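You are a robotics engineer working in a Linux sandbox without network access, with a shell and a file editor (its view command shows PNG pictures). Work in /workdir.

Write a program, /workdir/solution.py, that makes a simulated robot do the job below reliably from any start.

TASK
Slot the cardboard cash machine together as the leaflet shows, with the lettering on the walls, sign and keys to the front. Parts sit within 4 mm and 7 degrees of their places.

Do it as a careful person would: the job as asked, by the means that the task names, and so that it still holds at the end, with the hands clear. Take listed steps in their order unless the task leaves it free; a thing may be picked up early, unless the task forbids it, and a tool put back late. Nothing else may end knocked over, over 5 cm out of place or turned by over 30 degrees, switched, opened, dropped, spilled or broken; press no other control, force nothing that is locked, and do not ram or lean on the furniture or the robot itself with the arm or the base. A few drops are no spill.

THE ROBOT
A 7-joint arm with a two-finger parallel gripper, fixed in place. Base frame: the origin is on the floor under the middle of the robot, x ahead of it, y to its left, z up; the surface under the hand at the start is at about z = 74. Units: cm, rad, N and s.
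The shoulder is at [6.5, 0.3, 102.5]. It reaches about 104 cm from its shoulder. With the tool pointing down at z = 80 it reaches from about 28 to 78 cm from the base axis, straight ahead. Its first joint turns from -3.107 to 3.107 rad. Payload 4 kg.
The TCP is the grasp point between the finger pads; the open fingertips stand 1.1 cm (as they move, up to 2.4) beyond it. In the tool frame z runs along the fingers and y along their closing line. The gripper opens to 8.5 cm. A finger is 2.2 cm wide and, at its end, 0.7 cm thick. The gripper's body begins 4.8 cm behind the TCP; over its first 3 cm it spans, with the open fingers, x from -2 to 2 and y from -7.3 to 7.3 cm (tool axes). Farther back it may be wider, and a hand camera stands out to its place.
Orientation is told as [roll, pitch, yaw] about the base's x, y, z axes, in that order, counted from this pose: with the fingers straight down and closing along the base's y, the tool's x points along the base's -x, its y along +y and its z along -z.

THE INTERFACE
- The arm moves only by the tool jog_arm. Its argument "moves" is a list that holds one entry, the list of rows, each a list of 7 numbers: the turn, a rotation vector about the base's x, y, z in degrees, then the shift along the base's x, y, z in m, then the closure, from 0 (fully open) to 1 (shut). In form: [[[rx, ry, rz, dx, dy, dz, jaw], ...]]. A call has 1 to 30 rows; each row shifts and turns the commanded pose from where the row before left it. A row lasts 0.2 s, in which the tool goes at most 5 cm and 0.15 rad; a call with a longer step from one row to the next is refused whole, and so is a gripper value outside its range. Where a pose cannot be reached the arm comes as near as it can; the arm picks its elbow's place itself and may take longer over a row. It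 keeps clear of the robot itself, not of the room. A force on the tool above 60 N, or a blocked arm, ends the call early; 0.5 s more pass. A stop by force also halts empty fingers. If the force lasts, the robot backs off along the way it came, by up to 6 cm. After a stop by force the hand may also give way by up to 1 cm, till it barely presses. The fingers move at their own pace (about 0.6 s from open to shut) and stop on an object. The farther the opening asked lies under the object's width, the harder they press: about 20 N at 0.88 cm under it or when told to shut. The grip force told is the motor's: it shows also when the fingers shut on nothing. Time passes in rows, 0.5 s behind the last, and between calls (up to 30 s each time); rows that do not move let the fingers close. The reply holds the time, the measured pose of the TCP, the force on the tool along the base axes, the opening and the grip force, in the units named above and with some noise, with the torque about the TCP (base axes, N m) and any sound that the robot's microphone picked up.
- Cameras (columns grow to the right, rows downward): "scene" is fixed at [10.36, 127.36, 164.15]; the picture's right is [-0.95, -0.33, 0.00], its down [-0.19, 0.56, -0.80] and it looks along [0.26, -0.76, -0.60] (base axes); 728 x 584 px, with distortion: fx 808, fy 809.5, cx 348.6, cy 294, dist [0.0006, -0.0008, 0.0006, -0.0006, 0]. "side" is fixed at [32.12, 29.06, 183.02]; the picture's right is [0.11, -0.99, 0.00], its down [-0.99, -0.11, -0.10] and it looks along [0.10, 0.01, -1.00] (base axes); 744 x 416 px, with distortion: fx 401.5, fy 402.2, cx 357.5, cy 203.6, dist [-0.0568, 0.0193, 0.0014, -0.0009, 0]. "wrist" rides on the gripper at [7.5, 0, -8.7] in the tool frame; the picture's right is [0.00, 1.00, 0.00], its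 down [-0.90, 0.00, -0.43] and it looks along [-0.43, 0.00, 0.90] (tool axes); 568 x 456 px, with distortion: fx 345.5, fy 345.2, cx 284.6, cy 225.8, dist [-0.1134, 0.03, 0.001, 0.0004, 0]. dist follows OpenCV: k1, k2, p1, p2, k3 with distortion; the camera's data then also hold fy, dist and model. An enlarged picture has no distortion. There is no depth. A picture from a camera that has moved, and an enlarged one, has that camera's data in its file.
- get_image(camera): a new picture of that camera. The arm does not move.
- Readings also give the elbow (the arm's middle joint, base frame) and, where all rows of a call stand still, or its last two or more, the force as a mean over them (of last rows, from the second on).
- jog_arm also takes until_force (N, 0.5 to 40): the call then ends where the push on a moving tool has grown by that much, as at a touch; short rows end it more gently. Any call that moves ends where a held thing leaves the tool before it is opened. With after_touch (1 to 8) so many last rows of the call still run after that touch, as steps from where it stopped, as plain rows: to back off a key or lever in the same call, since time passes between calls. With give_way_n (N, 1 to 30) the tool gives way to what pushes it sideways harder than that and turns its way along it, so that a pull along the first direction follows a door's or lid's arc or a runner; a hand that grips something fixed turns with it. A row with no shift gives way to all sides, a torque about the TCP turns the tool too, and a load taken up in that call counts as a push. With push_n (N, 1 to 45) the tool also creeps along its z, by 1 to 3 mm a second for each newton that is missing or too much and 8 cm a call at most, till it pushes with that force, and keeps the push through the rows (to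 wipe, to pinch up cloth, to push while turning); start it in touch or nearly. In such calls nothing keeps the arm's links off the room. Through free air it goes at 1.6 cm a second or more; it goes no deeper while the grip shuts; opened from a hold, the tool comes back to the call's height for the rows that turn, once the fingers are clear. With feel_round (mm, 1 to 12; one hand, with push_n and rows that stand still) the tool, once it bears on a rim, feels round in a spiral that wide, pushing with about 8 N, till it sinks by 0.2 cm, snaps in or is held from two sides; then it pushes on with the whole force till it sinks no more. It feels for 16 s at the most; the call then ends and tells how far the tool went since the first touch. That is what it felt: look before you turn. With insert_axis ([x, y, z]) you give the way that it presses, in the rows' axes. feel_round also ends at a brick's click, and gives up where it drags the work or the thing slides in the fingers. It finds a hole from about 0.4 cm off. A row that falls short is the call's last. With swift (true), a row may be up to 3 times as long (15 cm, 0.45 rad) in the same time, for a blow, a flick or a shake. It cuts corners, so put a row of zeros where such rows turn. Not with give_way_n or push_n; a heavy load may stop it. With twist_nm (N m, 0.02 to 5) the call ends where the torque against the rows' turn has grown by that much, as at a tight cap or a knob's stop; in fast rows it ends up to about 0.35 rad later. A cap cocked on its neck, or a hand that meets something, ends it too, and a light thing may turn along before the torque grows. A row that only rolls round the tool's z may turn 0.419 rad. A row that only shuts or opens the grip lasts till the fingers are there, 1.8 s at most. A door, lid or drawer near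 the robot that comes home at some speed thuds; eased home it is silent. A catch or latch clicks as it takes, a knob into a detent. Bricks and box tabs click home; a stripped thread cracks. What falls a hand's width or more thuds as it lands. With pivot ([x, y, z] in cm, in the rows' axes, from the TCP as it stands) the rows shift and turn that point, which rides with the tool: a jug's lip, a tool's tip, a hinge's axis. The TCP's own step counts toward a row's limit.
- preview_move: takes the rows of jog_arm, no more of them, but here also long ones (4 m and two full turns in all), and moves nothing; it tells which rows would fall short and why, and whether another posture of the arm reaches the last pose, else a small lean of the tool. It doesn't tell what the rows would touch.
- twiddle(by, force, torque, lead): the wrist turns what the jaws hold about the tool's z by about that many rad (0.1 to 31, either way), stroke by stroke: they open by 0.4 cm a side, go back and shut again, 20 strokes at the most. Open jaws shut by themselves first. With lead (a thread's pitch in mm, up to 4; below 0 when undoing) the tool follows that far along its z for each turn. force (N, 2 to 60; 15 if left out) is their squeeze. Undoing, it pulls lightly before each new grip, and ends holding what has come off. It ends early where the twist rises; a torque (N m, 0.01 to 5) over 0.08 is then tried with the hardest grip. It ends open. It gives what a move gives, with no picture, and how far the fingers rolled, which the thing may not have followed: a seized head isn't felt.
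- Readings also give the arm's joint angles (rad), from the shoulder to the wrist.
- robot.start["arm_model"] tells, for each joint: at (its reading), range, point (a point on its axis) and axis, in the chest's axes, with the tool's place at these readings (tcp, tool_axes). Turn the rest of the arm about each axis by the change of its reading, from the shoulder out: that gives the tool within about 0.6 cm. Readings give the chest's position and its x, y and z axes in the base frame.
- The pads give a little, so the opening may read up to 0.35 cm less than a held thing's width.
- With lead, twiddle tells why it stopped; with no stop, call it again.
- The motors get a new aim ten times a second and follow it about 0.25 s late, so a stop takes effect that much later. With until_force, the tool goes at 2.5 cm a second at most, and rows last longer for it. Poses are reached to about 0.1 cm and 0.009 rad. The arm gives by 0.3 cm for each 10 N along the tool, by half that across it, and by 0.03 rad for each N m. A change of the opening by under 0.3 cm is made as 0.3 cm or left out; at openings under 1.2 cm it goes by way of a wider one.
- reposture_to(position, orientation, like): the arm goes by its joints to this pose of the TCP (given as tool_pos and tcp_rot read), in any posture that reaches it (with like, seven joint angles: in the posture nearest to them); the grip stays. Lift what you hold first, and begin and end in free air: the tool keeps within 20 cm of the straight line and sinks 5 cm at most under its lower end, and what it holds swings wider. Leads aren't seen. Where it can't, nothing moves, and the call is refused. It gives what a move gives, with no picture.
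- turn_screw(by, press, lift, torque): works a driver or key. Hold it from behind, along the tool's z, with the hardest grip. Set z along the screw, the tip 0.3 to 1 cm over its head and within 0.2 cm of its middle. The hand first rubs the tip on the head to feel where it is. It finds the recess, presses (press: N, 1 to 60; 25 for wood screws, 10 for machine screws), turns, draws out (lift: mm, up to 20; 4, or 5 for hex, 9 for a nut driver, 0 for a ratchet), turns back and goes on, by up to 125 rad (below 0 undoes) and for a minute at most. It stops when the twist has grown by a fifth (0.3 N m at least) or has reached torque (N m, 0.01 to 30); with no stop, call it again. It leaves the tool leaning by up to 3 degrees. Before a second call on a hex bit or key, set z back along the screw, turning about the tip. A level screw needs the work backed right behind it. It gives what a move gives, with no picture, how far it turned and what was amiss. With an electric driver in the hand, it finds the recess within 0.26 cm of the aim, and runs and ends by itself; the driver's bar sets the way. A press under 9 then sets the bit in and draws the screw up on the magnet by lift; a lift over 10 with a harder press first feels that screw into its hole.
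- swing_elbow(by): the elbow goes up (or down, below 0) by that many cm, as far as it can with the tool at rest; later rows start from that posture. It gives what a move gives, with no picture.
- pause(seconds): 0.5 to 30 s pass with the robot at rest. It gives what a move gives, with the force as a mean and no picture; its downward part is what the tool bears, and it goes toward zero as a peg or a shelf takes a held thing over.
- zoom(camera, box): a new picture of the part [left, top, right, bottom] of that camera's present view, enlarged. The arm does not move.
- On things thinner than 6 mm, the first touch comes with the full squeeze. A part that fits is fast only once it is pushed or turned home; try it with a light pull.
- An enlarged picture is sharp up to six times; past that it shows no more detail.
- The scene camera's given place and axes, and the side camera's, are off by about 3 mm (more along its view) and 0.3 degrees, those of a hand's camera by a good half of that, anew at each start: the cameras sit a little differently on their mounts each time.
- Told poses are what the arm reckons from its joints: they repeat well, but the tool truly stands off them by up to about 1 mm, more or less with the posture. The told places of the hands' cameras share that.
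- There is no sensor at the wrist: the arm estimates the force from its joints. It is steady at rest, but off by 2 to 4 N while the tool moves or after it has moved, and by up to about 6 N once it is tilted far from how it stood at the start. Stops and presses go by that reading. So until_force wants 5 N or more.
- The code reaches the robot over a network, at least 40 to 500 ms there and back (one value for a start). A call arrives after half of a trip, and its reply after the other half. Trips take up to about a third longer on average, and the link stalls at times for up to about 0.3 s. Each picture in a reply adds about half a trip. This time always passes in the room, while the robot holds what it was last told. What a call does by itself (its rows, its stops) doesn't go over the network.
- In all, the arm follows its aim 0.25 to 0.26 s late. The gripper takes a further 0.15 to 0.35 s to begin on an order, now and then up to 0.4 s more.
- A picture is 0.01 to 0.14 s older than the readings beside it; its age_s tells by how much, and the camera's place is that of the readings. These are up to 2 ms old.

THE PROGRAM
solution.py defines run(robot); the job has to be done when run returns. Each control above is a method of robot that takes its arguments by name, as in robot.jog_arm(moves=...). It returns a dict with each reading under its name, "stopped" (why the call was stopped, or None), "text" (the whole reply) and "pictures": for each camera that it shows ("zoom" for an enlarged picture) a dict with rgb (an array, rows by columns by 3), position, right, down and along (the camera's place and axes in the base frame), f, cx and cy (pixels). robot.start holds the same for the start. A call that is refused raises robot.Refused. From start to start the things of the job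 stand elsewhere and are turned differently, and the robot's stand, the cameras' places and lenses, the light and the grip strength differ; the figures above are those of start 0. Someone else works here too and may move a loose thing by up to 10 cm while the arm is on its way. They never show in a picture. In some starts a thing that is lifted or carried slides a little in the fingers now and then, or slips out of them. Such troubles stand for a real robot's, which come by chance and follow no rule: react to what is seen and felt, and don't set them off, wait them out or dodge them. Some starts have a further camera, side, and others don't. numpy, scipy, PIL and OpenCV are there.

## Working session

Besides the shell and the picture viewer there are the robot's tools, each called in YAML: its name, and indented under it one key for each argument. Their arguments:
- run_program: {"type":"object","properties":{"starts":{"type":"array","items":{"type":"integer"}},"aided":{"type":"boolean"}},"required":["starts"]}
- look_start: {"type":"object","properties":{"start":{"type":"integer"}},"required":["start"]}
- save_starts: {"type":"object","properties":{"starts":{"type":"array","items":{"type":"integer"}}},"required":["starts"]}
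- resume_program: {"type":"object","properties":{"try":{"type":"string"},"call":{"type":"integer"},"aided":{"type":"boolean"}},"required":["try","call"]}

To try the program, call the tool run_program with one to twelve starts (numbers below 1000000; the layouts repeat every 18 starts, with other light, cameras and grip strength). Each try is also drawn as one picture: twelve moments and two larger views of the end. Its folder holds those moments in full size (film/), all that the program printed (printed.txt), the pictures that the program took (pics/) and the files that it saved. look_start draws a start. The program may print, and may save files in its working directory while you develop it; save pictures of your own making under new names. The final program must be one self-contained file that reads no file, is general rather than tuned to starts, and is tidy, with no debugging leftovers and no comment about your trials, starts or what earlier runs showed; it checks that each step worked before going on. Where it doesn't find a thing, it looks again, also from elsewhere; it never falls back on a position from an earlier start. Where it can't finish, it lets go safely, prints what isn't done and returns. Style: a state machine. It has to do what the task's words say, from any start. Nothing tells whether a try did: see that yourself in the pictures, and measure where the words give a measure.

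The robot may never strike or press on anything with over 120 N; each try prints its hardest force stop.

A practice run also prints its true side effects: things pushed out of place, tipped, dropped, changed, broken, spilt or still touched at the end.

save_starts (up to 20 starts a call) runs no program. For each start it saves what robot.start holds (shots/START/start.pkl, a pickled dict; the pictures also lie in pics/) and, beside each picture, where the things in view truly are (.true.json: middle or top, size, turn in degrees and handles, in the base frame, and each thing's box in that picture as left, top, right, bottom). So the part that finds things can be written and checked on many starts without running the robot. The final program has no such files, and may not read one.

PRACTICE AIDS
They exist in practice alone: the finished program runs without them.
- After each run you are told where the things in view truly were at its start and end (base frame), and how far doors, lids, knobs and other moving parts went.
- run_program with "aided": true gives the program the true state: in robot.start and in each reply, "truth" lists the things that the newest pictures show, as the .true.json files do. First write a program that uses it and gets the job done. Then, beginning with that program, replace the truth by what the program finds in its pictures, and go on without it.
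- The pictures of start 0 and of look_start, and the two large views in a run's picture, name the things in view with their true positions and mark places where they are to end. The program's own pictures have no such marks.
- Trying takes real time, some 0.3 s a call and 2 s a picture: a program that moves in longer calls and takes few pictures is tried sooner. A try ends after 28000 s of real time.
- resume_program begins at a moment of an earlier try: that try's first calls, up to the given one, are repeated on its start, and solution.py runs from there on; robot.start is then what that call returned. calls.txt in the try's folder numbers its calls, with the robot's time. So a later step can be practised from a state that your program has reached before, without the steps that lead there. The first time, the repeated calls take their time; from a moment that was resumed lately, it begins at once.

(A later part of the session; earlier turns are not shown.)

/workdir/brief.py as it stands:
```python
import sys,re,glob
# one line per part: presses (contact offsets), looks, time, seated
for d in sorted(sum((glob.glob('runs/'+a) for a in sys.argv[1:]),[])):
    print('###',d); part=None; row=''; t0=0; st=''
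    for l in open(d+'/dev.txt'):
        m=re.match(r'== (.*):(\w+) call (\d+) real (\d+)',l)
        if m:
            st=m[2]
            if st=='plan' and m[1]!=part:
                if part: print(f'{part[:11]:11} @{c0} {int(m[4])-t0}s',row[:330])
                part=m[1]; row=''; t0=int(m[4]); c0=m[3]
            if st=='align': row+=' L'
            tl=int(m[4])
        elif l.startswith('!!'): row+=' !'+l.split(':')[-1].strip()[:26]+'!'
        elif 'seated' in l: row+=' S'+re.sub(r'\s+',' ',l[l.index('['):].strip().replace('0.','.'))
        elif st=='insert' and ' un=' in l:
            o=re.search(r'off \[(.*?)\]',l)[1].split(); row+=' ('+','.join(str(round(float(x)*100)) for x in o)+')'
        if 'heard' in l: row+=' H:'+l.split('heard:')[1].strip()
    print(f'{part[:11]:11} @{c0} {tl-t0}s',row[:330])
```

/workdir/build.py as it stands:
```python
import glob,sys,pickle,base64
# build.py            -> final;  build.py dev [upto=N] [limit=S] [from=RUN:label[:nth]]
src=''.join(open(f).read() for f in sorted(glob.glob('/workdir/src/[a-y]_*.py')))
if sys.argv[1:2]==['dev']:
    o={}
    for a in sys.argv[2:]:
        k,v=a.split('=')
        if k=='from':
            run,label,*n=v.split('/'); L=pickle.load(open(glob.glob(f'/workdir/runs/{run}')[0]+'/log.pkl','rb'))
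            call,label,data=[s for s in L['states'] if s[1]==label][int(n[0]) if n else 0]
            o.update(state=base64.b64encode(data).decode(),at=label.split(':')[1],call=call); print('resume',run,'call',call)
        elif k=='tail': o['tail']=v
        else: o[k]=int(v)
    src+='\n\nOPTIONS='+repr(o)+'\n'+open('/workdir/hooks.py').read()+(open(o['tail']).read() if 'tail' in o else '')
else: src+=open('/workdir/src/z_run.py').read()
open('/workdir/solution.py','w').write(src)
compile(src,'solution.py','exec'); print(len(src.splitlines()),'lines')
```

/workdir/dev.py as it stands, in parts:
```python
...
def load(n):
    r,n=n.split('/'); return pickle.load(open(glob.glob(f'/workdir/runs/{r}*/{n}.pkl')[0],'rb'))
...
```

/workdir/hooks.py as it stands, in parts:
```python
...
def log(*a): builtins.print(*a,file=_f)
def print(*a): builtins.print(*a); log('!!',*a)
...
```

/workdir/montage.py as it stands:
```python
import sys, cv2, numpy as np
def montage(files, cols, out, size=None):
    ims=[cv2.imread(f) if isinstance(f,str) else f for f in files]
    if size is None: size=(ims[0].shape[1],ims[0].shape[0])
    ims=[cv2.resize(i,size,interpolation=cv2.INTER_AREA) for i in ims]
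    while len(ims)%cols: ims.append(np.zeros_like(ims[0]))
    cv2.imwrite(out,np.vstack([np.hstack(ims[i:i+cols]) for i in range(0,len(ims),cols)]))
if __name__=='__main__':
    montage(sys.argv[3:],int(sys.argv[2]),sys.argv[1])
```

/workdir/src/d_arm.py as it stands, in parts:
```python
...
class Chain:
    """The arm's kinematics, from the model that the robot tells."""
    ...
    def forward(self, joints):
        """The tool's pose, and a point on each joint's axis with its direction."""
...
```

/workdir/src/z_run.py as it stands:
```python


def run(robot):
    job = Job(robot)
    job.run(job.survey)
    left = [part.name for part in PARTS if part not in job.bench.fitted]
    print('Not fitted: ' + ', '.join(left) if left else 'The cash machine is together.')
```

```bash
cd /workdir && for d in runs/011_start* runs/014_start*; do echo $d $(stat -c '%y' $d/log.pkl | cut -c12-19) $(python -c "
import pickle,time;L=pickle.load(open('$d/log.pkl','rb'));print(time.strftime('%H:%M:%S',time.gmtime(L['t0'])),L['sim'])") $(tail -1 $d/printed.txt); done
```

```text
runs/011_start0 09:34:47 K [55.013 28.874 76.552 -0.016 -0.002 -0.027] mount [ 0.139 0.121 0.559 0.018 -0.035 0.071] 51.25218081474304
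runs/011_start1 09:36:07 K [54.97 28.939 76.716 -0.017 -0.016 0.032] mount [ 0.054 -0.034 0.351 0.032 0.005 -0.06 ] 44.15724802017212
runs/011_start10 09:36:05 K [65.133 28.981 76.579 -0.009 -0.002 -0.108] mount [ 0.091 -0.181 -0.193 0.026 0.123 -0.093] 44.14834260940552
runs/011_start11 09:35:23 K [59.931 34.162 76.531 -0.016 -0.004 0.066] mount [-0.079 -0.158 0.162 0.164 0.064 0.082] 45.30299210548401
runs/011_start12 09:36:16 K [55.233 19.044 76.524 -0.012 -0.007 -0.048] mount [-0.283 -0.278 -0.453 0.024 0.048 -0.093] 52.274505376815796
runs/011_start13 09:35:24 K [65.073 23.947 76.573 -0.015 -0.006 0.093] mount [ 0.152 -0.157 0.003 0.055 -0.125 0.075] 47.07349348068237
runs/011_start14 09:34:47 K [ 48.722 -43.064 76.582 -0.012 -0.002 -44.983] mount [0.236 0.01 0.167 0.042 0.07 0.108] 51.095499992370605
runs/011_start16 09:35:28 K [65.097 24.1 76.578 -0.01 -0.002 0.044] mount [-0.1 -0.006 0.271 0.014 0.143 0.064] 50.90992546081543
runs/011_start17 09:34:52 K [64.916 19.234 76.571 -0.012 -0.003 -0.081] mount [-0.079 -0.07 0.107 0.041 0.218 -0.012] 56.011603355407715
runs/011_start3 09:36:01 K [54.922 24.15 76.597 0.005 -0.008 -0.035] mount [ 0.084 0.063 -0.048 0.179 0.048 -0.127] 39.57064604759216
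runs/011_start7 09:34:41 K [59.909 19.143 76.621 -0.014 0.001 0.041] mount [-0.303 0.121 -0.071 0.126 0.02 0.038] 45.459518909454346
runs/011_start8 09:35:25 K [54.967 34.125 76.581 -0.019 -0.007 -0.051] mount [-0.164 -0.029 0.11 0.126 0.216 0.039] 46.708503007888794
runs/014_start0 10:56:51 10:22:43 866.1 fitted 19 sim 866.1 real 2048
runs/014_start3 10:58:41 10:22:40 889.4 fitted 13 sim 889.4 real 2160
runs/014_start5 10:33:21 10:22:43 353.3 fitted 6 sim 353.3 real 639
runs/014_start9 10:57:50 10:22:43 951.7 fitted 9 sim 951.7 real 2108Traceback (most recent call last):
  File "<string>", line 2, in <module>
    import pickle,time;L=pickle.load(open('runs/011_start0/log.pkl','rb'));print(time.strftime('%H:%M:%S',time.gmtime(L['t0'])),L['sim'])
                                                                                                                                ~^^^^^^^
KeyError: 'sim'
Traceback (most recent call last):
  File "<string>", line 2, in <module>
    import pickle,time;L=pickle.load(open('runs/011_start1/log.pkl','rb'));print(time.strftime('%H:%M:%S',time.gmtime(L['t0'])),L['sim'])
                                                                                                                                ~^^^^^^^
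KeyError: 'sim'
Traceback (most recent call last):
  File "<string>", line 2, in <module>
    import pickle,time;L=pickle.load(open('runs/011_start10/log.pkl','rb'));print(time.strftime('%H:%M:%S',time.gmtime(L['t0'])),L['sim'])
                                                                                                                                 ~^^^^^^^
KeyError: 'sim'
Traceback (most recent call last):
  File "<string>", line 2, in <module>
    import pickle,time;L=pickle.load(open('runs/011_start11/log.pkl','rb'));print(time.strftime('%H:%M:%S',time.gmtime(L['t0'])),L['sim'])
                                                                                                                                 ~^^^^^^^
KeyError: 'sim'
Traceback (most recent call last):
  File "<string>", line 2, in <module>
    import pickle,time;L=pickle.load(open('runs/011_start12/log.pkl','rb'));print(time.strftime('%H:%M:%S',time.gmtime(L['t0'])),L['sim'])
                                                                                                                                 ~^^^^^^^
KeyError: 'sim'
Traceback (most recent call last):
  File "<string>", line 2, in <module>
    import pickle,time;L=pickle.load(open('runs/011_start13/log.pkl','rb'));print(time.strftime('%H:%M:%S',time.gmtime(L['t0'])),L['sim'])
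                                                                                                                                 ~^^^^^^^
KeyError: 'sim'
Traceback (most recent call last):
  File "<string>", line 2, in <module>
    import pickle,time;L=pickle.load(open('runs/011_start14/log.pkl','rb'));print(time.strftime('%H:%M:%S',time.gmtime(L['t0'])),L['sim'])
                                                                                                                                 ~^^^^^^^
KeyError: 'sim'
Traceback (most recent call last):
  File "<string>", line 2, in <module>
    import pickle,time;L=pickle.load(open('runs/011_start16/log.pkl','rb'));print(time.strftime('%H:%M:%S',time.gmtime(L['t0'])),L['sim'])
                                                                                                                                 ~^^^^^^^
KeyError: 'sim'
Traceback (most recent call last):
  File "<string>", line 2, in <module>
    import pickle,time;L=pickle.load(open('runs/011_start17/log.pkl','rb'));print(time.strftime('%H:%M:%S',time.gmtime(L['t0'])),L['sim'])
                                                                                                                                 ~^^^^^^^
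KeyError: 'sim'
Traceback (most recent call last):
  File "<string>", line 2, in <module>
    import pickle,time;L=pickle.load(open('runs/011_start3/log.pkl','rb'));print(time.strftime('%H:%M:%S',time.gmtime(L['t0'])),L['sim'])
                                                                                                                                ~^^^^^^^
KeyError: 'sim'
Traceback (most recent call last):
  File "<string>", line 2, in <module>
    import pickle,time;L=pickle.load(open('runs/011_start7/log.pkl','rb'));print(time.strftime('%H:%M:%S',time.gmtime(L['t0'])),L['sim'])
                                                                                                                                ~^^^^^^^
KeyError: 'sim'
Traceback (most recent call last):
  File "<string>", line 2, in <module>
    import pickle,time;L=pickle.load(open('runs/011_start8/log.pkl','rb'));print(time.strftime('%H:%M:%S',time.gmtime(L['t0'])),L['sim'])
                                                                                                                                ~^^^^^^^
KeyError: 'sim'
```

```bash
cd /workdir; python build.py dev limit=1900 patience=4
```

```text
1974 lines
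```

run_program:
  starts: [1,8,10,14]

```text
start 1: the program ran to its end; ended at 245 s after 158 calls; force stops 0; side effects: none; picture: runs/015_start1/film.png
truly, at the start (base frame, cm): yellow motor middle [37.4, 16.1, 75.7], turned 36.0 degrees; red battery middle [41.9, -16.4, 74.8], turned 25.0 degrees; card sleeve middle [39.5, 2.5, 77.5], turned -90.0 degrees; white receipt roll middle [36.6, 7.9, 76.3], turned 62.0 degrees; roller bearer middle [40.0, 58.5, 77.4], turned 0.0 degrees; roller bearer middle [40.0, 54.3, 77.4], turned 0.0 degrees; note roller middle [37.0, 46.5, 76.3], turned 0.0 degrees; note roller middle [42.0, 46.5, 76.3], turned 0.0 degrees; play money bundle middle [36.8, 36.2, 75.4], turned -88.0 degrees; side wall middle [43.0, 67.5, 82.9], turned 0.0 degrees; side wall middle [43.0, 63.0, 82.9], turned 0.0 degrees; front wall middle [55.0, 0.0, 77.8], turned -90.0 degrees; back wall middle [65.0, 0.0, 81.8], turned -90.0 degrees; screen panel middle [60.0, 0.0, 78.8], turned -90.0 degrees; deck panel middle [60.8, 57.5, 77.0], turned -90.0 degrees; key block middle [35.2, 26.3, 75.4], turned 167.0 degrees
truly, at the end (base frame, cm): yellow motor middle [52.2, 25.9, 76.9], turned 0.0 degrees; red battery middle [41.9, -16.4, 74.8], turned 25.0 degrees; card sleeve middle [52.2, 22.7, 78.7], turned -90.0 degrees; white receipt roll middle [59.9, 32.0, 78.1], turned -111.0 degrees; roller bearer middle [39.7, 58.5, 77.4], turned 0.0 degrees; roller bearer middle [52.9, 28.6, 78.0], turned 0.0 degrees; note roller middle [37.0, 46.5, 76.3], turned 0.0 degrees; note roller middle [42.0, 46.5, 76.3], turned 0.0 degrees; play money bundle middle [36.8, 36.2, 75.4], turned -88.0 degrees; side wall middle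 [43.0, 67.5, 82.9], turned 0.0 degrees; side wall middle [43.0, 63.0, 82.9], turned 0.0 degrees; front wall middle [55.0, 0.0, 77.8], turned -90.0 degrees; back wall middle [65.0, 0.0, 81.8], turned -90.0 degrees; screen panel middle [60.0, 0.0, 78.8], turned -90.0 degrees; deck panel middle [60.9, 57.5, 77.0], turned -90.0 degrees; key block middle [35.2, 26.3, 75.4], turned 167.0 degrees
battery: the arm was stopped on its way
battery: the arm was stopped on its way
battery: the arm was stopped on its way
battery: the arm was stopped on its way
left bearer: the arm was stopped on its way
Traceback (most recent call last):
  File "solution.py", line 1969, in run
    try: j.run(state)
         ~~~~~^^^^^^^
  File "solution.py", line 1533, in run
    state = state()
  File "solution.py", line 1957, in g
    r=f(self)
  File "solution.py", line 1657, in plan
    takes = [here] + [tipped(chain, part, here)] * (in_rack(part, bench.at[part]) and part.shape in (SIDE, BACK))
                     ~~~~~~~~~~~~~~~~~~~~~~~~~~~~^~~~~~~~~~~~~~~~~~~~~~~~~~~~~~~~~~~~~~~~~~~~~~~~~~~~~~~~~~~~~~~~
TypeError: can't multiply sequence by non-int of type 'numpy.bool'

fitted 5 sim 244.1 real 631

start 8: the program ran to its end; ended at 635 s after 422 calls; force stops 0; side effects: cm screen is still touched; picture: runs/015_start8/film.png
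truly, at the start (base frame, cm): yellow motor middle [39.5, 17.5, 75.7], turned 0.0 degrees; red battery middle [38.5, 12.5, 77.2], turned -90.0 degrees; card sleeve middle [39.0, -4.1, 77.5], turned 130.0 degrees; white receipt roll middle [30.2, 14.6, 75.1], turned 96.0 degrees; roller bearer middle [40.0, 63.5, 77.4], turned 0.0 degrees; roller bearer middle [40.0, 59.3, 77.4], turned 0.0 degrees; note roller middle [37.0, 51.5, 76.3], turned 0.0 degrees; note roller middle [42.0, 51.5, 76.3], turned 0.0 degrees; play money bundle middle [37.5, 32.1, 75.4], turned -93.0 degrees; side wall middle [43.0, 72.5, 82.9], turned 0.0 degrees; side wall middle [43.0, 68.0, 82.9], turned 0.0 degrees; front wall middle [55.0, 5.0, 77.8], turned -90.0 degrees; back wall middle [65.0, 5.0, 81.8], turned -90.0 degrees; screen panel middle [60.0, 5.0, 78.8], turned -90.0 degrees; deck panel middle [60.8, 62.5, 77.0], turned -90.0 degrees; key block middle [36.4, 24.8, 75.4], turned -80.0 degrees
truly, at the end (base frame, cm): yellow motor middle [52.2, 30.8, 76.9], turned 0.0 degrees; red battery middle [59.5, 30.0, 78.4], turned -90.0 degrees; card sleeve middle [52.2, 27.6, 78.7], turned 90.0 degrees; white receipt roll middle [59.8, 37.0, 78.1], turned 73.0 degrees; roller bearer middle [52.9, 40.8, 78.0], turned 0.0 degrees; roller bearer middle [52.9, 33.6, 78.0], turned 0.0 degrees; note roller middle [55.1, 37.2, 79.0], turned 0.0 degrees; note roller middle [50.7, 37.2, 79.0], turned 0.0 degrees; play money bundle middle [53.1, 37.2, 80.5], turned -90.0 degrees; side wall middle [55.1, 42.2, 84.6], turned -4.0 degrees; side wall middle [55.0, 25.2, 84.6], turned -4.0 degrees; front wall middle [48.6, 34.1, 80.5], turned -91.0 degrees; back wall middle [61.6, 33.2,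 84.7], turned -91.0 degrees; screen panel middle [57.9, 32.8, 95.9], turned -91.0 degrees; deck panel middle [60.8, 62.5, 77.0], turned -90.0 degrees; key block middle [36.4, 24.8, 75.4], turned -80.0 degrees
money: it does not sit in its place
screen: it does not go in
fitted 13 sim 635.0 real 1901

start 10: the program ran to its end; ended at 712 s after 423 calls; force stops 0; side effects: cm card is still touched; picture: runs/015_start10/film.png
truly, at the start (base frame, cm): yellow motor middle [42.1, 16.0, 75.3], turned 88.0 degrees; red battery middle [45.0, -6.9, 77.2], turned 159.0 degrees; card sleeve middle [50.7, 0.5, 77.5], turned -76.0 degrees; white receipt roll middle [49.3, 17.6, 76.3], turned -90.0 degrees; roller bearer middle [50.0, 58.5, 77.4], turned 0.0 degrees; roller bearer middle [50.0, 54.3, 77.4], turned 0.0 degrees; note roller middle [47.0, 46.5, 76.3], turned 0.0 degrees; note roller middle [52.0, 46.5, 76.3], turned 0.0 degrees; play money bundle middle [52.0, 36.9, 75.4], turned 0.0 degrees; side wall middle [53.0, 67.5, 82.9], turned 0.0 degrees; side wall middle [53.0, 63.0, 82.9], turned 0.0 degrees; front wall middle [65.0, 0.0, 77.8], turned -90.0 degrees; back wall middle [75.0, 0.0, 81.8], turned -90.0 degrees; screen panel middle [70.0, 0.0, 78.8], turned -90.0 degrees; deck panel middle [70.8, 57.5, 77.0], turned -90.0 degrees; key block middle [44.7, 6.7, 75.4], turned -37.0 degrees
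truly, at the end (base frame, cm): yellow motor middle [62.2, 26.0, 76.9], turned 0.0 degrees; red battery middle [69.5, 25.0, 78.4], turned -90.0 degrees; card sleeve middle [62.0, 23.8, 79.1], turned 91.0 degrees; white receipt roll middle [69.7, 32.0, 78.1], turned -144.0 degrees; roller bearer middle [62.8, 35.9, 78.0], turned 0.0 degrees; roller bearer middle [62.7, 28.7, 78.0], turned 0.0 degrees; note roller middle [64.9, 32.2, 79.0], turned -1.0 degrees; note roller middle [60.5, 32.3, 79.0], turned -1.0 degrees; play money bundle middle [62.8, 32.3, 80.5], turned 90.0 degrees; side wall middle [65.0, 37.6, 83.5], turned 0.0 degrees; side wall middle [64.9, 20.6, 83.5], turned 0.0 degrees; front wall middle [58.3, 29.1, 79.6], turned -90.0 degrees; back wall middle [71.6, 29.1, 83.6], turned -90.0 degrees; screen panel middle [68.0, 29.1, 86.6], turned -90.0 degrees; deck panel middle [61.2, 28.8, 84.6], turned -91.0 degrees; key block middle [44.7, 6.7, 75.4], turned -37.0 degrees
card: it has been shifted
fitted 15 sim 712.1 real 1977

start 14: the program ran to its end; ended at 720 s after 466 calls; force stops 0; side effects: none; picture: runs/015_start14/film.png
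truly, at the start (base frame, cm): yellow motor middle [17.2, -50.6, 75.7], turned -15.0 degrees; red battery middle [21.7, -38.0, 76.4], turned 49.0 degrees; card sleeve middle [11.4, -56.1, 77.5], turned -143.0 degrees; white receipt roll middle [21.4, -47.0, 76.3], turned 167.0 degrees; roller bearer middle [59.0, -11.7, 77.4], turned -45.0 degrees; roller bearer middle [56.1, -14.6, 77.4], turned -45.0 degrees; note roller middle [48.4, -18.0, 76.3], turned -45.0 degrees; note roller middle [52.0, -21.6, 76.3], turned -45.0 degrees; play money bundle middle [39.5, -26.3, 75.4], turned -22.0 degrees; side wall middle [67.5, -7.4, 82.9], turned -45.0 degrees; side wall middle [64.3, -10.6, 82.9], turned -45.0 degrees; front wall middle [28.3, -63.6, 77.8], turned -135.0 degrees; back wall middle [35.3, -70.7, 81.8], turned -135.0 degrees; screen panel middle [31.8, -67.2, 78.8], turned -135.0 degrees; deck panel middle [73.1, -27.1, 77.0], turned -135.0 degrees; key block middle [34.3, -35.0, 75.4], turned -135.0 degrees
truly, at the end (base frame, cm): yellow motor middle [44.6, -43.3, 76.9], turned -45.0 degrees; red battery middle [49.2, -49.1, 78.4], turned 45.0 degrees; card sleeve middle [32.6, -51.2, 77.5], turned -150.0 degrees; white receipt roll middle [54.3, -44.3, 78.1], turned 77.0 degrees; roller bearer middle [52.1, -36.7, 78.0], turned -45.0 degrees; roller bearer middle [47.0, -41.9, 78.0], turned -45.0 degrees; note roller middle [51.1, -40.8, 79.0], turned -45.0 degrees; note roller middle [47.9, -37.7, 79.0], turned -45.0 degrees; play money bundle middle [49.6, -39.2, 80.5], turned 45.0 degrees; side wall middle [54.2, -37.3, 84.7], turned -45.0 degrees; side wall middle [42.4, -49.4, 83.5], turned -45.0 degrees; front wall middle [43.8, -38.5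, 80.2], turned -134.0 degrees; back wall middle [53.0, -48.0, 84.2], turned -134.0 degrees; screen panel middle [50.3, -45.6, 87.2], turned -134.0 degrees; deck panel middle [31.0, -39.7, 76.8], turned -132.0 degrees; key block middle [34.3, -35.0, 75.4], turned -135.0 degrees
motor: the arm was stopped on its way
receipt roll: it has slipped out of the fingers
receipt roll: the receipt roll is not where it was
receipt roll: the receipt roll is not where it was
receipt roll: the receipt roll is not where it was
card: the machine is not where it was
fitted 15 sim 720.1 real 1900
```

```bash
cd /workdir; python brief.py '015*' | cut -c1-300
```

```text
### runs/015_start1
battery     @28 44s  !the arm was stopped on its! !the arm was stopped on its! !the arm was stopped on its! !the arm was stopped on its! !!! SKIP!
motor       @39 79s  L (-1,-3,10) S[-.01 -.02 .01 .06 -.27 -.01]
receipt rol @58 98s  L (0,7,3) (8,0,2) S[ .09 -.06 .03 .12 -.30 12.47]
card sleeve @79 142s  L (8,2,59) (-5,-2,60) (-1,1,60) L (6,-10,62) (-6,6,2) S[ -.06 .02 .00 -.20 .86 179.98]
right beare @108 85s  L (8,-1,7) S[ .03 -.06 .04 .06 -.34 .05]
left bearer @129 86s  !the arm was stopped on its! !!
### runs/015_start10
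battery     @28 89s  L (6,2,7) S[ .01 .00 -.05 .70 -1.06 .31]
motor       @47 79s  L (8,8,0) S[ .04 .07 .02 .56 -.27 .36]
receipt rol @66 93s  L (-5,2,26) (6,-3,-1) S[ .04 -.04 -.00 .06 .11 -6.39]
card sleeve @88 294s  L (-3,3,50) (3,-4,46) (2,-6,46) L (2,11,48) (-6,1,48) (6,1,48) L (-13,-14,59) (-10,11,61) (12,2,57) L (-7,-7,58) (6,-16,58) (13,16,55) L (-15,2,61) (20,-9,59) (1,24,2) S[ .03 .19 -.07 -.08 3.22 -179.80]
right beare @138 83s  L (7,-2,100) (-8,2,9) S[-.07 .00 .07 .37 -.19 .13]
left bearer @158 81s  L (1,-5,1) S[ .02 -.06 -.04 -.21 -.17 -.07]
back roller @177 80s  L (4,0,14) S[ .03 -.02 .05 .55 .31 -.11]
front rolle @198 62s  L (7,7,-1) S[ .05 .11 .04 .77 1.27 -.24]
money       @217 74s  L (12,5,1) S[ -.16 .02 .06 -.41 -.01 -179.88]
right side  @236 103s  L (10,1,113) (-5,-2,11) S[-.11 -.07 .11 .12 -.04 .17]
left side w @256 188s  L (-1,-8,93) (5,6,124) (-4,0,110) L (-10,15,124) (6,-7,110) (0,11,124) L (-6,-11,100) (3,-17,109) (-7,-8,8) S[-.08 -.11 .12 .08 .12 .01]
front wall  @291 75s  L (0,-1,147) (8,1,5) S[ .07 .08 .03 .03 .18 -.19]
back wall   @311 87s  L (4,-2,967) (-8,-8,357) (8,5,6) S[ .09 .05 -.07 -.31 .18 -.23]
screen      @332 71s  L (4,-3,363) (3,2,9) S[ .02 .07 -.03 .17 .70 -.10]
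deck        @352 78s  L (3,-1,3) S[ .01 .04 .00 .18 -.10 -.02]
card        @373 237s  !it has been shifted! L (2,-5,227) (1,1,71) (0,3,71) (5,-4,71) (7,-5,71) (-4,3,71) (-3,3,70) L (0,1,226) (1,-9,65) (2,-8,64) (-2,1,63) (-3,1,64) (0,17,64) (-1,20,64) L (-21,-5,544) (-11,2,539) (12,-4,536) (16,-1,515) (20,0,110) (23,-5,108) (-10,-16,111) (-11,-19,110)
### runs/015_start14
battery     @29 76s  L (9,-1,3) S[ .03 .05 -.11 .83 -4.48 179.40]
motor       @48 143s  !the arm was stopped on its! L (-3,7,0) S[-.00 .06 -.06 1.07 -.77 .11]
receipt rol @96 249s  L (0,6,263) !it has slipped out of the ! !the receipt roll is not wh! !the receipt roll is not wh! !the receipt roll is not wh! !!! SKIP!
card sleeve @159 98s  L (-2,2,49) (3,-8,-12) S[ .08 .03 -.06 .47 .27 -.11]
right beare @181 67s  L (3,-2,-18) S[ .09 -.03 -.13 -.03 -.60 -.15]
left bearer @200 77s  L (9,-2,-2) S[ .04 .00 -.08 -.09 .07 -.02]
back roller @219 76s  L (7,2,4) S[ .03 .07 .06 -.66 1.36 -.08]
front rolle @240 68s  L (-5,-1,6) S[ .02 .02 .02 -.28 .10 .05]
money       @261 68s  L (-1,2,-29) S[ .01 .03 -.26 -.65 .07 -.39]
right side  @280 133s  L (6,-4,90) (0,7,107) (2,-10,88) (6,-11,85) L (-2,-4,-3) S[-.04 -.10 .00 .37 -.17 .19]
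left side w @307 78s  L (2,-2,-5) S[ .02 -.09 -.12 .56 .26 .30]
front wall  @326 72s  L (2,-2,164) (-1,0,12) S[ .04 -.05 -.02 -.40 .38 -.26]
back wall   @346 96s  L (-198,-6,1068) (-3,5,466) (11,-2,-2) (11,-4,-4) S[ .11 -.16 -.07 -.79 -.67 -.46]
screen      @368 72s  L (-1,-2,362) (2,8,4) S[-.02 -.00 -.04 .03 .48 .26]
deck        @388 61s  L (5,7,3) S[-.05 .10 .04 -.22 -.07 -.00]
card        @409 366s  L (3,-8,228) (-1,6,51) (0,5,51) (1,-5,51) (6,-7,50) (-9,2,53) (-6,-1,52) L (1,7,227) (9,11,78) (14,11,77) (0,-17,77) (-1,-13,77) (-7,9,76) (-6,9,76) L (-15,-6,242) (-5,-9,123) (-6,-13,119) (4,-3,117) (17,-6,110) (-12,5,119) (-15,2,115) L !the machine is not where i! (2,-12,129
### runs/015_start8
battery     @28 78s  L (0,5,8) S[ -.01 -.01 -.11 .79 -4.63 179.06]
motor       @47 71s  L (-1,3,-3) S[ .01 -.00 -.03 .86 .85 -.11]
receipt rol @66 86s  L (2,4,10) (2,6,7) S[ -.03 .01 -.24 -155.24 91.03 -.43]
card sleeve @88 92s  L (12,0,55) (-11,-4,58) (3,-2,-2) S[ .02 -.06 .02 .81 -.37 -179.75]
right beare @109 72s  L (4,8,2) S[ .07 -.03 -.03 .35 .18 .22]
left bearer @128 80s  L (2,1,-1) S[ .01 .02 .01 -.04 -.07 .29]
back roller @147 72s  L (5,4,1) S[ .00 .02 -.06 .35 .06 .25]
front rolle @166 66s  L (2,7,-9) S[ .06 .05 -.02 .61 .31 .03]
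money       @185 119s  L (7,-5,-3) !it does not sit in its pla! L (7,5,9) S[ .11 -.14 -.22 -.79 .08 -.27]
right side  @224 93s  L (4,-2,-3) S[-.09 -.14 .04 .03 -.16 .32]
left side w @243 168s  L (3,1,96) (0,1,95) (-3,-3,97) L (-3,5,91) (10,-8,88) (1,-3,-7) S[-.03 -.05 .01 -.11 -.12 .36]
front wall  @271 101s  L (4,4,195) (3,32,21) (0,30,21) S[.04 .24 .06 1.27 .38 .42]
back wall   @292 92s  L (2,-6,961) (-5,4,368) (3,2,-5) S[ .04 -.15 -.10 .57 .52 -.22]
screen      @313 573s  L (-1,4,525) (-2,4,524) (-3,-3,521) (-3,-3,521) (10,1,525) (8,-2,524) L (-22,-5,538) (-22,-6,538) (11,21,56) (-1,23,40) (-1,22,38) (4,3,61) (7,6,49) L L L L (-6,9,528) (-7,7,528) (3,-6,529) (1,-1,532) (3,-9,530) (11,-9,531) L (-13,2,531) (-14,0,531) (9,12,535) (9,16,535) (-4,-
```

```bash
cd /workdir && sed -n '/== battery:plan/,/== motor:plan/p' runs/015_start1/dev.txt | cut -c1-420 | head -24; echo; sed -n '/== left bearer:plan/,$p' runs/015_start1/dev.txt | grep -v '     fit' | cut -c1-420 | head -30; echo;  sed -n '/== motor:plan/,/== motor:align/p' runs/015_start14/dev.txt | grep -v '     fit' | cut -c1-420 | head -24
```

```text
== battery:plan call 28 real 97
     choose_grasp c2.43 w2.6 o4.8 r3.7 tcp[-2.12  0.00  1.22] z[ 0.71  0.00 -0.71] cam[0.71 0.00 0.71] 1s
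== battery:approach call 28 real 98
   30 jog 15 t 49.3 [42.35, -17.82, 97.21] F [1.3, 0.1, 1.8] w 4.84 0.1 q [-0.2, 0.8, 0.9, 1.4, -0.7, 1.9, 0.4] 6s stopped in row 10: the arm was blocked (forearm  the forearm leant on something, up to 59 N: hardest press of base, trunk or arm so far:42 N stops so far:1 stopped in row 10:the arm was blocked (forearm on something outside); the commanded pose is now the measured one
!! battery: the arm was stopped on its way
== battery:recover call 30 real 118
   31 jog 4 t 51.1 [42.46, -17.93, 97.57] F [0.9, -0.8, 0.9] w 5.43 0.0 2s stopped in row 3: the arm was blocked; the comma the forearm leant on something, up to 39 N: hardest press of base, trunk or arm so far:42 N stops so far:2 stopped in row 3:the arm was blocked; the commanded pose is now the measured one
== battery:choose call 31 real 120
== battery:plan call 31 real 120
     choose_grasp c2.43 w2.6 o4.8 r3.7 tcp[-2.12  0.00  1.22] z[ 0.71  0.00 -0.71] cam[0.71 0.00 0.71] 0s
== battery:approach call 31 real 121
   33 jog 9 t 53.0 [42.81, -17.78, 98.25] F [0.2, 1.1, -1.9] w 4.84 0.1 q [-0.3, 0.8, 0.9, 1.3, -0.7, 1.9, 0.3] 3s stopped in row 2: the arm was blocked (forearm o the forearm leant on something, up to 66 N: hardest press of base, trunk or arm so far:49 N stops so far:3 stopped in row 2:the arm was blocked (forearm on something outside); the commanded pose is now the measured one
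!! battery: the arm was stopped on its way
== battery:recover call 33 real 125
   34 jog 4 t 55.2 [43.49, -20.05, 101.28] F [1.4, -0.2, 1.2] w 5.43 0.0 3s  the forearm leant on something, up to 14 N: hardest press of base, trunk or arm so far:49 N stops so far:3
== battery:choose call 34 real 128
== battery:plan call 34 real 128
     choose_grasp c2.43 w2.6 o4.8 r3.7 tcp[-2.12  0.00  1.22] z[ 0.71  0.00 -0.71] cam[0.71 0.00 0.71] 0s
== battery:approach call 34 real 128
   36 jog 10 t 59.1 [43.24, -18.97, 102.63] F [0.0, -1.4, -0.5] w 4.84 0.1 q [-0.6, 0.8, 0.3, 1.1, -0.5, 2.0, -0.2] 4s stopped in row 5: the arm was blocked (forearm o the forearm leant on something, up to 63 N: hardest press of base, trunk or arm so far:90 N stops so far:4 stopped in row 5:the arm was blocked (forearm on something outside); the commanded pose is now the measured one
!! battery: the arm was stopped on its way
== battery:recover call 36 real 133
   37 jog 4 t 61.1 [43.62, -20.0, 103.87] F [1.3, 0.4, 0.7] w 5.43 0.0 4s stopped in row 4: the arm was blocked; the comma the wrist leant on something, up to 17 N: hardest press of base, trunk or arm so far:90 N stops so far:5 stopped in row 4:the arm was blocked; the commanded pose is now the measured one
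== battery:choose call 37 real 137

== left bearer:plan call 129 real 545
     choose_grasp c0.91 w0.6 o1.6 r1.7 tcp[-2.12  0.00  2.80] z[ 0.13  0.00 -0.99] cam[0.99 0.00 0.13] 1s
== left bearer:approach call 129 real 546
   131 jog 13 t 215.8 [37.41, 58.52, 84.36] F [0.9, 0.9, 1.1] w 1.68 0.0 q [1.1, 1.0, -0.1, 0.9, 0.2, 1.2, -1.2] 5s  hardest press of base, trunk or arm so far:90 N stops so far:6
     like 1.08
     like 1.05
== left bearer:grip call 133 real 559
   134 jog 1 t 218.4 [37.34, 58.48, 84.03] F [0.6, -0.4, 0.7] w 1.68 0.0 3s  hardest press of base, trunk or arm so far:90 N stops so far:6
   135 jog 8 un=7 t 220.9 [37.87, 58.47, 80.65] F [1.7, -0.4, -1.4] w 1.68 0.0 4s  hardest press of base, trunk or arm so far:90 N stops so far:6
   136 jog 1 un=7 t 221.9 [37.9, 58.5, 80.22] F [1.2, -1.1, -0.3] w 1.68 0.0 3s  hardest press of base, trunk or arm so far:90 N stops so far:6
   137 jog 1 t 223.6 [37.89, 58.52, 80.26] F [1.3, -0.9, -0.5] w 0.59 33.5 5s  hardest press of base, trunk or arm so far:90 N stops so far:6
   138 jog 2 t 224.8 off [-12.76  22.81   1.19] rot [ 1.10 -0.09  0.04] F [0.2, -0.3, -0.9] w 0.59 33.2 5s  hardest press of base, trunk or arm so far:90 N stops so far:6
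== left bearer:carry call 138 real 578
   140 jog 13 t 227.3 off [-8.24 14.75  7.00] rot [ 0.93 -0.37  0.08] F [1.2, -0.5, 0.1] w 0.39 0.1 q [0.9, 0.8, -0.2, 1.2, 0.2, 1.1, -1.1] 5s stopped in row 6: the held thing left the tool;  hardest press of base, trunk or arm so far:90 N stops so far:6 stopped in row 6:the held thing left the tool; the commanded pose is now the measured one
!! left bearer: the arm was stopped on its way
== left bearer:recover call 140 real 585
   141 jog 4 t 229.4 [41.87, 50.4, 91.84] F [0.5, 0.2, 0.5] w 1.01 0.1 3s  hardest press of base, trunk or arm so far:90 N stops so far:6
== left bearer:choose call 141 real 587
== left bearer:scan call 141 real 587
   143 jog 8 t 232.2 [37.0, 36.94, 96.13] F [-0.5, 0.8, 0.1] w 8.48 0.1 3s  hardest press of base, trunk or arm so far:90 N stops so far:6
   147 jog 6 t 235.7 [36.94, 24.52, 96.19] F [0.4, 1.4, -0.5] w 8.48 0.0 3s  hardest press of base, trunk or arm so far:90 N stops so far:6
   150 jog 5 t 238.4 [37.03, 11.94, 96.13] F [-1.1, -0.2, 1.1] w 8.48 0.0 3s  hardest press of base, trunk or arm so far:90 N stops so far:6
   153 jog 6 t 241.4 [37.0, -0.64, 96.15] F [-0.5, 1.1, -0.3] w 8.48 0.0 3s  hardest press of base, trunk or arm so far:90 N stops so far:6
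   156 jog 5 t 244.1 [37.07, -12.98, 96.16] F [1.0, 0.8, 1.3] w 8.48 0.0 3s  hardest press of base, trunk or arm so far:90 N stops so far:6
     search ('left bearer', array([ -6.96, -22.62,  -0.64,  70.91,  72.29,  64.84])) 7s
== left bearer:plan call 158 real 631
!! Traceback (most recent call last):
  File "solution.py", line 1969, in run
    try: j.run(state)
         ~~~~~^^^^^^^

== motor:plan call 48 real 169
     choose_grasp c2.19 w2.2 o2.8 r3.3 tcp[0.80 0.00 2.55] z[-0.38  0.00 -0.92] cam[ 0.92  0.00 -0.38] 1s
== motor:approach call 48 real 171
   50 jog 13 t 74.3 [19.15, -51.22, 81.19] F [-1.0, 0.8, -0.7] w 2.81 0.1 q [-1.3, 1.0, -0.4, 1.2, 0.6, 1.3, 0.5] 8s 
     like 0.82
     like 1.06
     like 1.14
     like 1.09
== motor:grip call 52 real 188
   53 jog 1 t 76.7 [19.13, -51.12, 80.74] F [-0.9, 1.3, -1.1] w 2.81 0.1 2s 
   54 jog 5 un=7 t 78.4 [18.4, -50.88, 78.86] F [-0.7, 1.0, -1.0] w 2.81 0.1 4s 
   55 jog 2 un=7 t 79.5 [18.21, -50.9, 78.33] F [-1.1, 1.0, -0.1] w 2.81 0.1 2s 
   56 jog 1 t 80.8 [18.19, -50.89, 78.32] F [-1.1, 1.1, -0.1] w 2.2 17.7 5s 
   57 jog 3 t 82.1 off [-14.13 -24.43   0.76] rot [ 0.04  0.29 30.18] F [-0.8, 1.1, -0.8] w 2.2 17.1 5s 
== motor:carry call 57 real 205
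   59 jog 13 t 83.9 off [-12.68 -22.09   6.54] rot [-0.34 -0.16 27.05] F [-0.6, 0.3, -1.5] w 1.87 0.0 q [-1.3, 0.9, -0.4, 1.2, 0.6, 1.4, 0.5] 4s stopped in row 4: the held thing left the tool;  stopped in row 4:the held thing left the tool; the commanded pose is now the measured one
!! motor: the arm was stopped on its way
== motor:recover call 59 real 211
   60 jog 4 t 85.6 [22.34, -50.62, 89.68] F [-1.8, 1.3, -1.1] w 2.48 0.1 2s 
== motor:choose call 60 real 213
== motor:scan call 60 real 213
   62 jog 9 t 88.5 [6.3, -60.03, 96.05] F [0.1, 1.4, -0.5] w 8.53 0.1 q [-1.7, 0.8, -0.4, 1.0, 0.3, 1.4, 0.6] 4s 
   66 jog 5 t 91.0 [15.27, -51.1, 96.01] F [0.1, 0.4, -0.3] w 8.53 0.1 2s 
   69 jog 6 t 93.7 [24.03, -42.33, 96.03] F [-0.5, 0.1, -0.1] w 8.53 0.1 3s 
```

View /workdir/runs/015_start1/film.png

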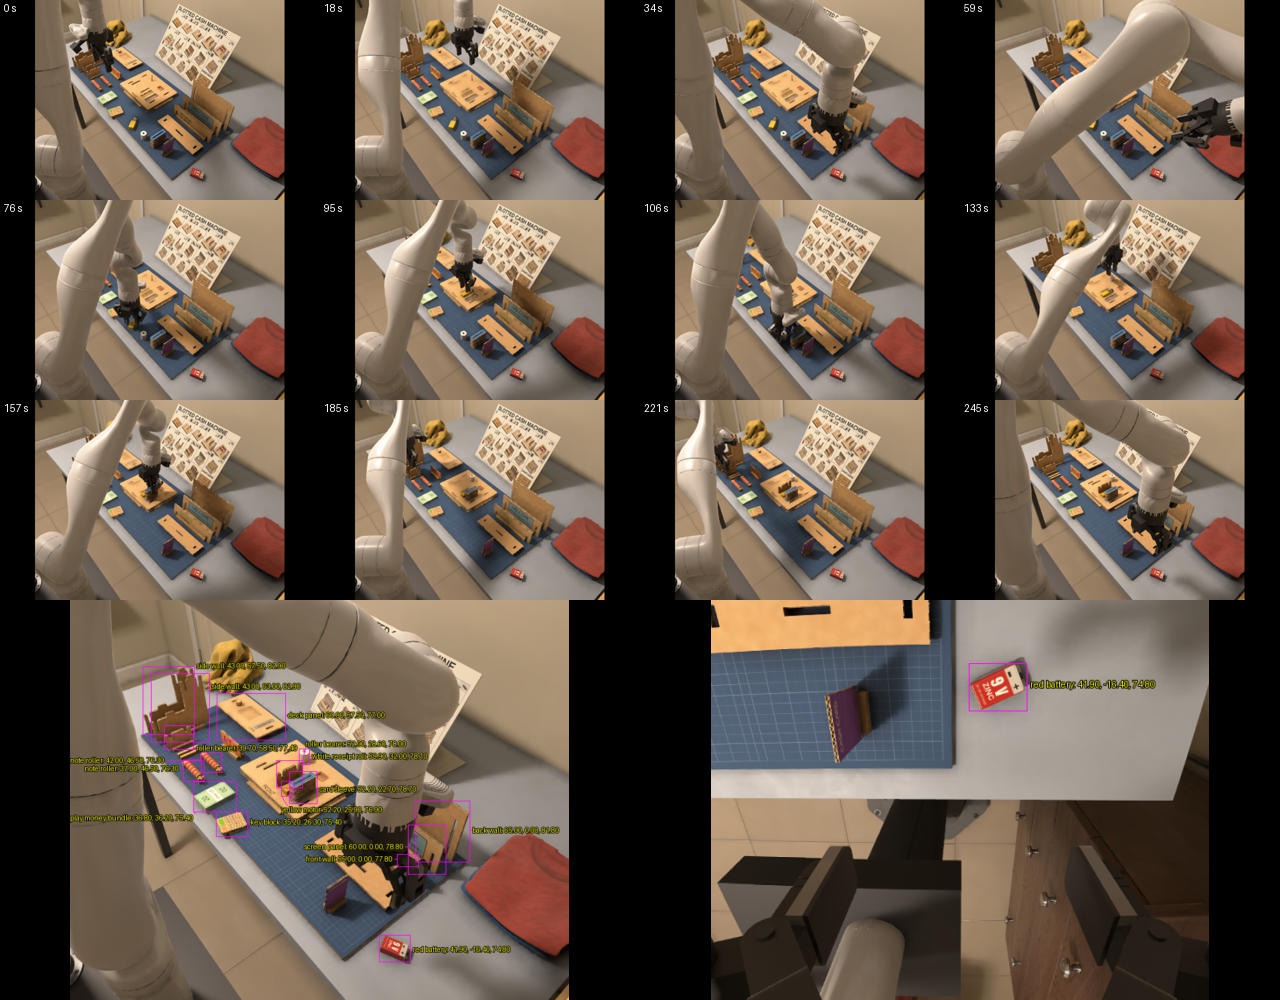

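```bash
cd /workdir && ls runs/015_start1/ runs/015_start1/film | head -40; sed -n '28,36p' runs/015_start1/calls.txt | cut -c1-200; cat runs/015_start1/printed.txt | tail -3; python - <<'E'
import pickle,numpy as np
for s in range(18):
    d=pickle.load(open(f'shots/{s}/start.pkl','rb')); p=d['pictures']
    print(s,{k:np.round(v['position']).tolist() for k,v in p.items() if k!='wrist'},d['chest position'])
E
```

```text
runs/015_start1/:
calls.txt
dev.txt
film
film.png
log.pkl
pics
printed.txt
solution.py

runs/015_start1/film:
00_0s.png
01_18s.png
02_34s.png
03_59s.png
04_76s.png
05_95s.png
06_106s.png
07_133s.png
08_157s.png
09_185s.png
10_221s.png
11_245s.png
28 35.3 s zoom
29 46.6 s preview_move
30 49.3 s jog_arm
31 51.1 s jog_arm
32 51.8 s preview_move
33 53.0 s jog_arm
34 55.2 s jog_arm
35 56.0 s preview_move
36 59.1 s jog_arm
TypeError: can't multiply sequence by non-int of type 'numpy.bool'

fitted 5 sim 244.1 real 631
0 {'scene': [10.0, 127.0, 164.0], 'side': [32.0, 29.0, 183.0]} [0.01, 0.02, 102.47]
1 {'scene': [6.0, -37.0, 149.0], 'side': [10.0, 11.0, 215.0]} [0.0, 0.0, 102.49]
2 {'scene': [-38.0, 119.0, 205.0], 'side': [22.0, 34.0, 182.0]} [0.0, -0.01, 102.48]
3 {'scene': [23.0, -44.0, 151.0], 'side': [18.0, 40.0, 179.0]} [0.01, 0.0, 102.5]
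4 {'scene': [-18.0, 83.0, 140.0], 'side': [1.0, 63.0, 208.0]} [-0.01, -0.0, 102.48]
5 {'scene': [14.0, 83.0, 164.0], 'side': [78.0, 25.0, 179.0]} [0.0, -0.0, 102.48]
6 {'scene': [-23.0, 107.0, 161.0], 'side': [25.0, 21.0, 182.0]} [0.02, -0.0, 102.47]
7 {'scene': [-7.0, 79.0, 188.0], 'side': [26.0, 27.0, 180.0]} [0.02, -0.01, 102.49]
8 {'scene': [34.0, 97.0, 154.0], 'side': [7.0, 59.0, 209.0]} [-0.01, 0.02, 102.49]
9 {'scene': [-1.0, 118.0, 170.0], 'side': [28.0, 16.0, 183.0]} [0.02, 0.01, 102.48]
10 {'scene': [13.0, -29.0, 155.0], 'side': [28.0, 53.0, 179.0]} [-0.0, -0.01, 102.5]
11 {'scene': [19.0, 103.0, 147.0], 'side': [33.0, 27.0, 186.0]} [-0.02, -0.01, 102.47]
12 {'scene': [-8.0, 105.0, 172.0], 'side': [24.0, 49.0, 178.0]} [0.01, 0.01, 102.48]
13 {'scene': [23.0, -22.0, 164.0], 'side': [39.0, 38.0, 181.0]} [-0.02, -0.02, 102.48]
14 {'scene': [65.0, 16.0, 165.0], 'side': [5.0, -41.0, 177.0]} [0.01, 0.02, 102.47]
15 {'scene': [4.0, 63.0, 159.0], 'side': [36.0, 14.0, 182.0]} [0.01, 0.02, 102.49]
16 {'scene': [5.0, 81.0, 149.0], 'side': [18.0, 29.0, 180.0]} [0.0, 0.0, 102.48]
17 {'scene': [24.0, 87.0, 196.0], 'side': [20.0, 14.0, 179.0]} [-0.0, 0.01, 102.49]
```

```bash
cd /workdir && cat > t21.py <<'E'
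from dev import *
d=pickle.load(open('shots/1/start.pkl','rb')); c=Chain(d)
for q in ([-0.2, 0.8, 0.9, 1.4, -0.7, 1.9, 0.4],[-0.3, 0.8, 0.9, 1.3, -0.7, 1.9, 0.3],[-0.6, 0.8, 0.3, 1.1, -0.5, 2.0, -0.2]):
    T,P,_=c.forward(np.array(q)); print('elbow',P[3].round(),'wrist',P[5].round(),'tcp',T[:3,3].round())
ims=[cv2.imread('runs/015_start1/film/03_59s.png'),cv2.imread('runs/015_start1/pics/000_side.png'),cv2.imread('shots/2/pics/000_scene.png'),cv2.imread('shots/17/pics/000_scene.png')]
montage(ims,2,'v/o.png',(800,600))
E
python t21.py
```

```text
elbow [ 36.  -7. 131.] wrist [ 48. -34. 121.] tcp [ 42. -16.  97.]
elbow [ 35. -10. 131.] wrist [ 47. -38. 123.] tcp [ 43. -21.  98.]
elbow [ 31. -18. 132.] wrist [ 50. -40. 122.] tcp [ 43. -20. 100.]
```

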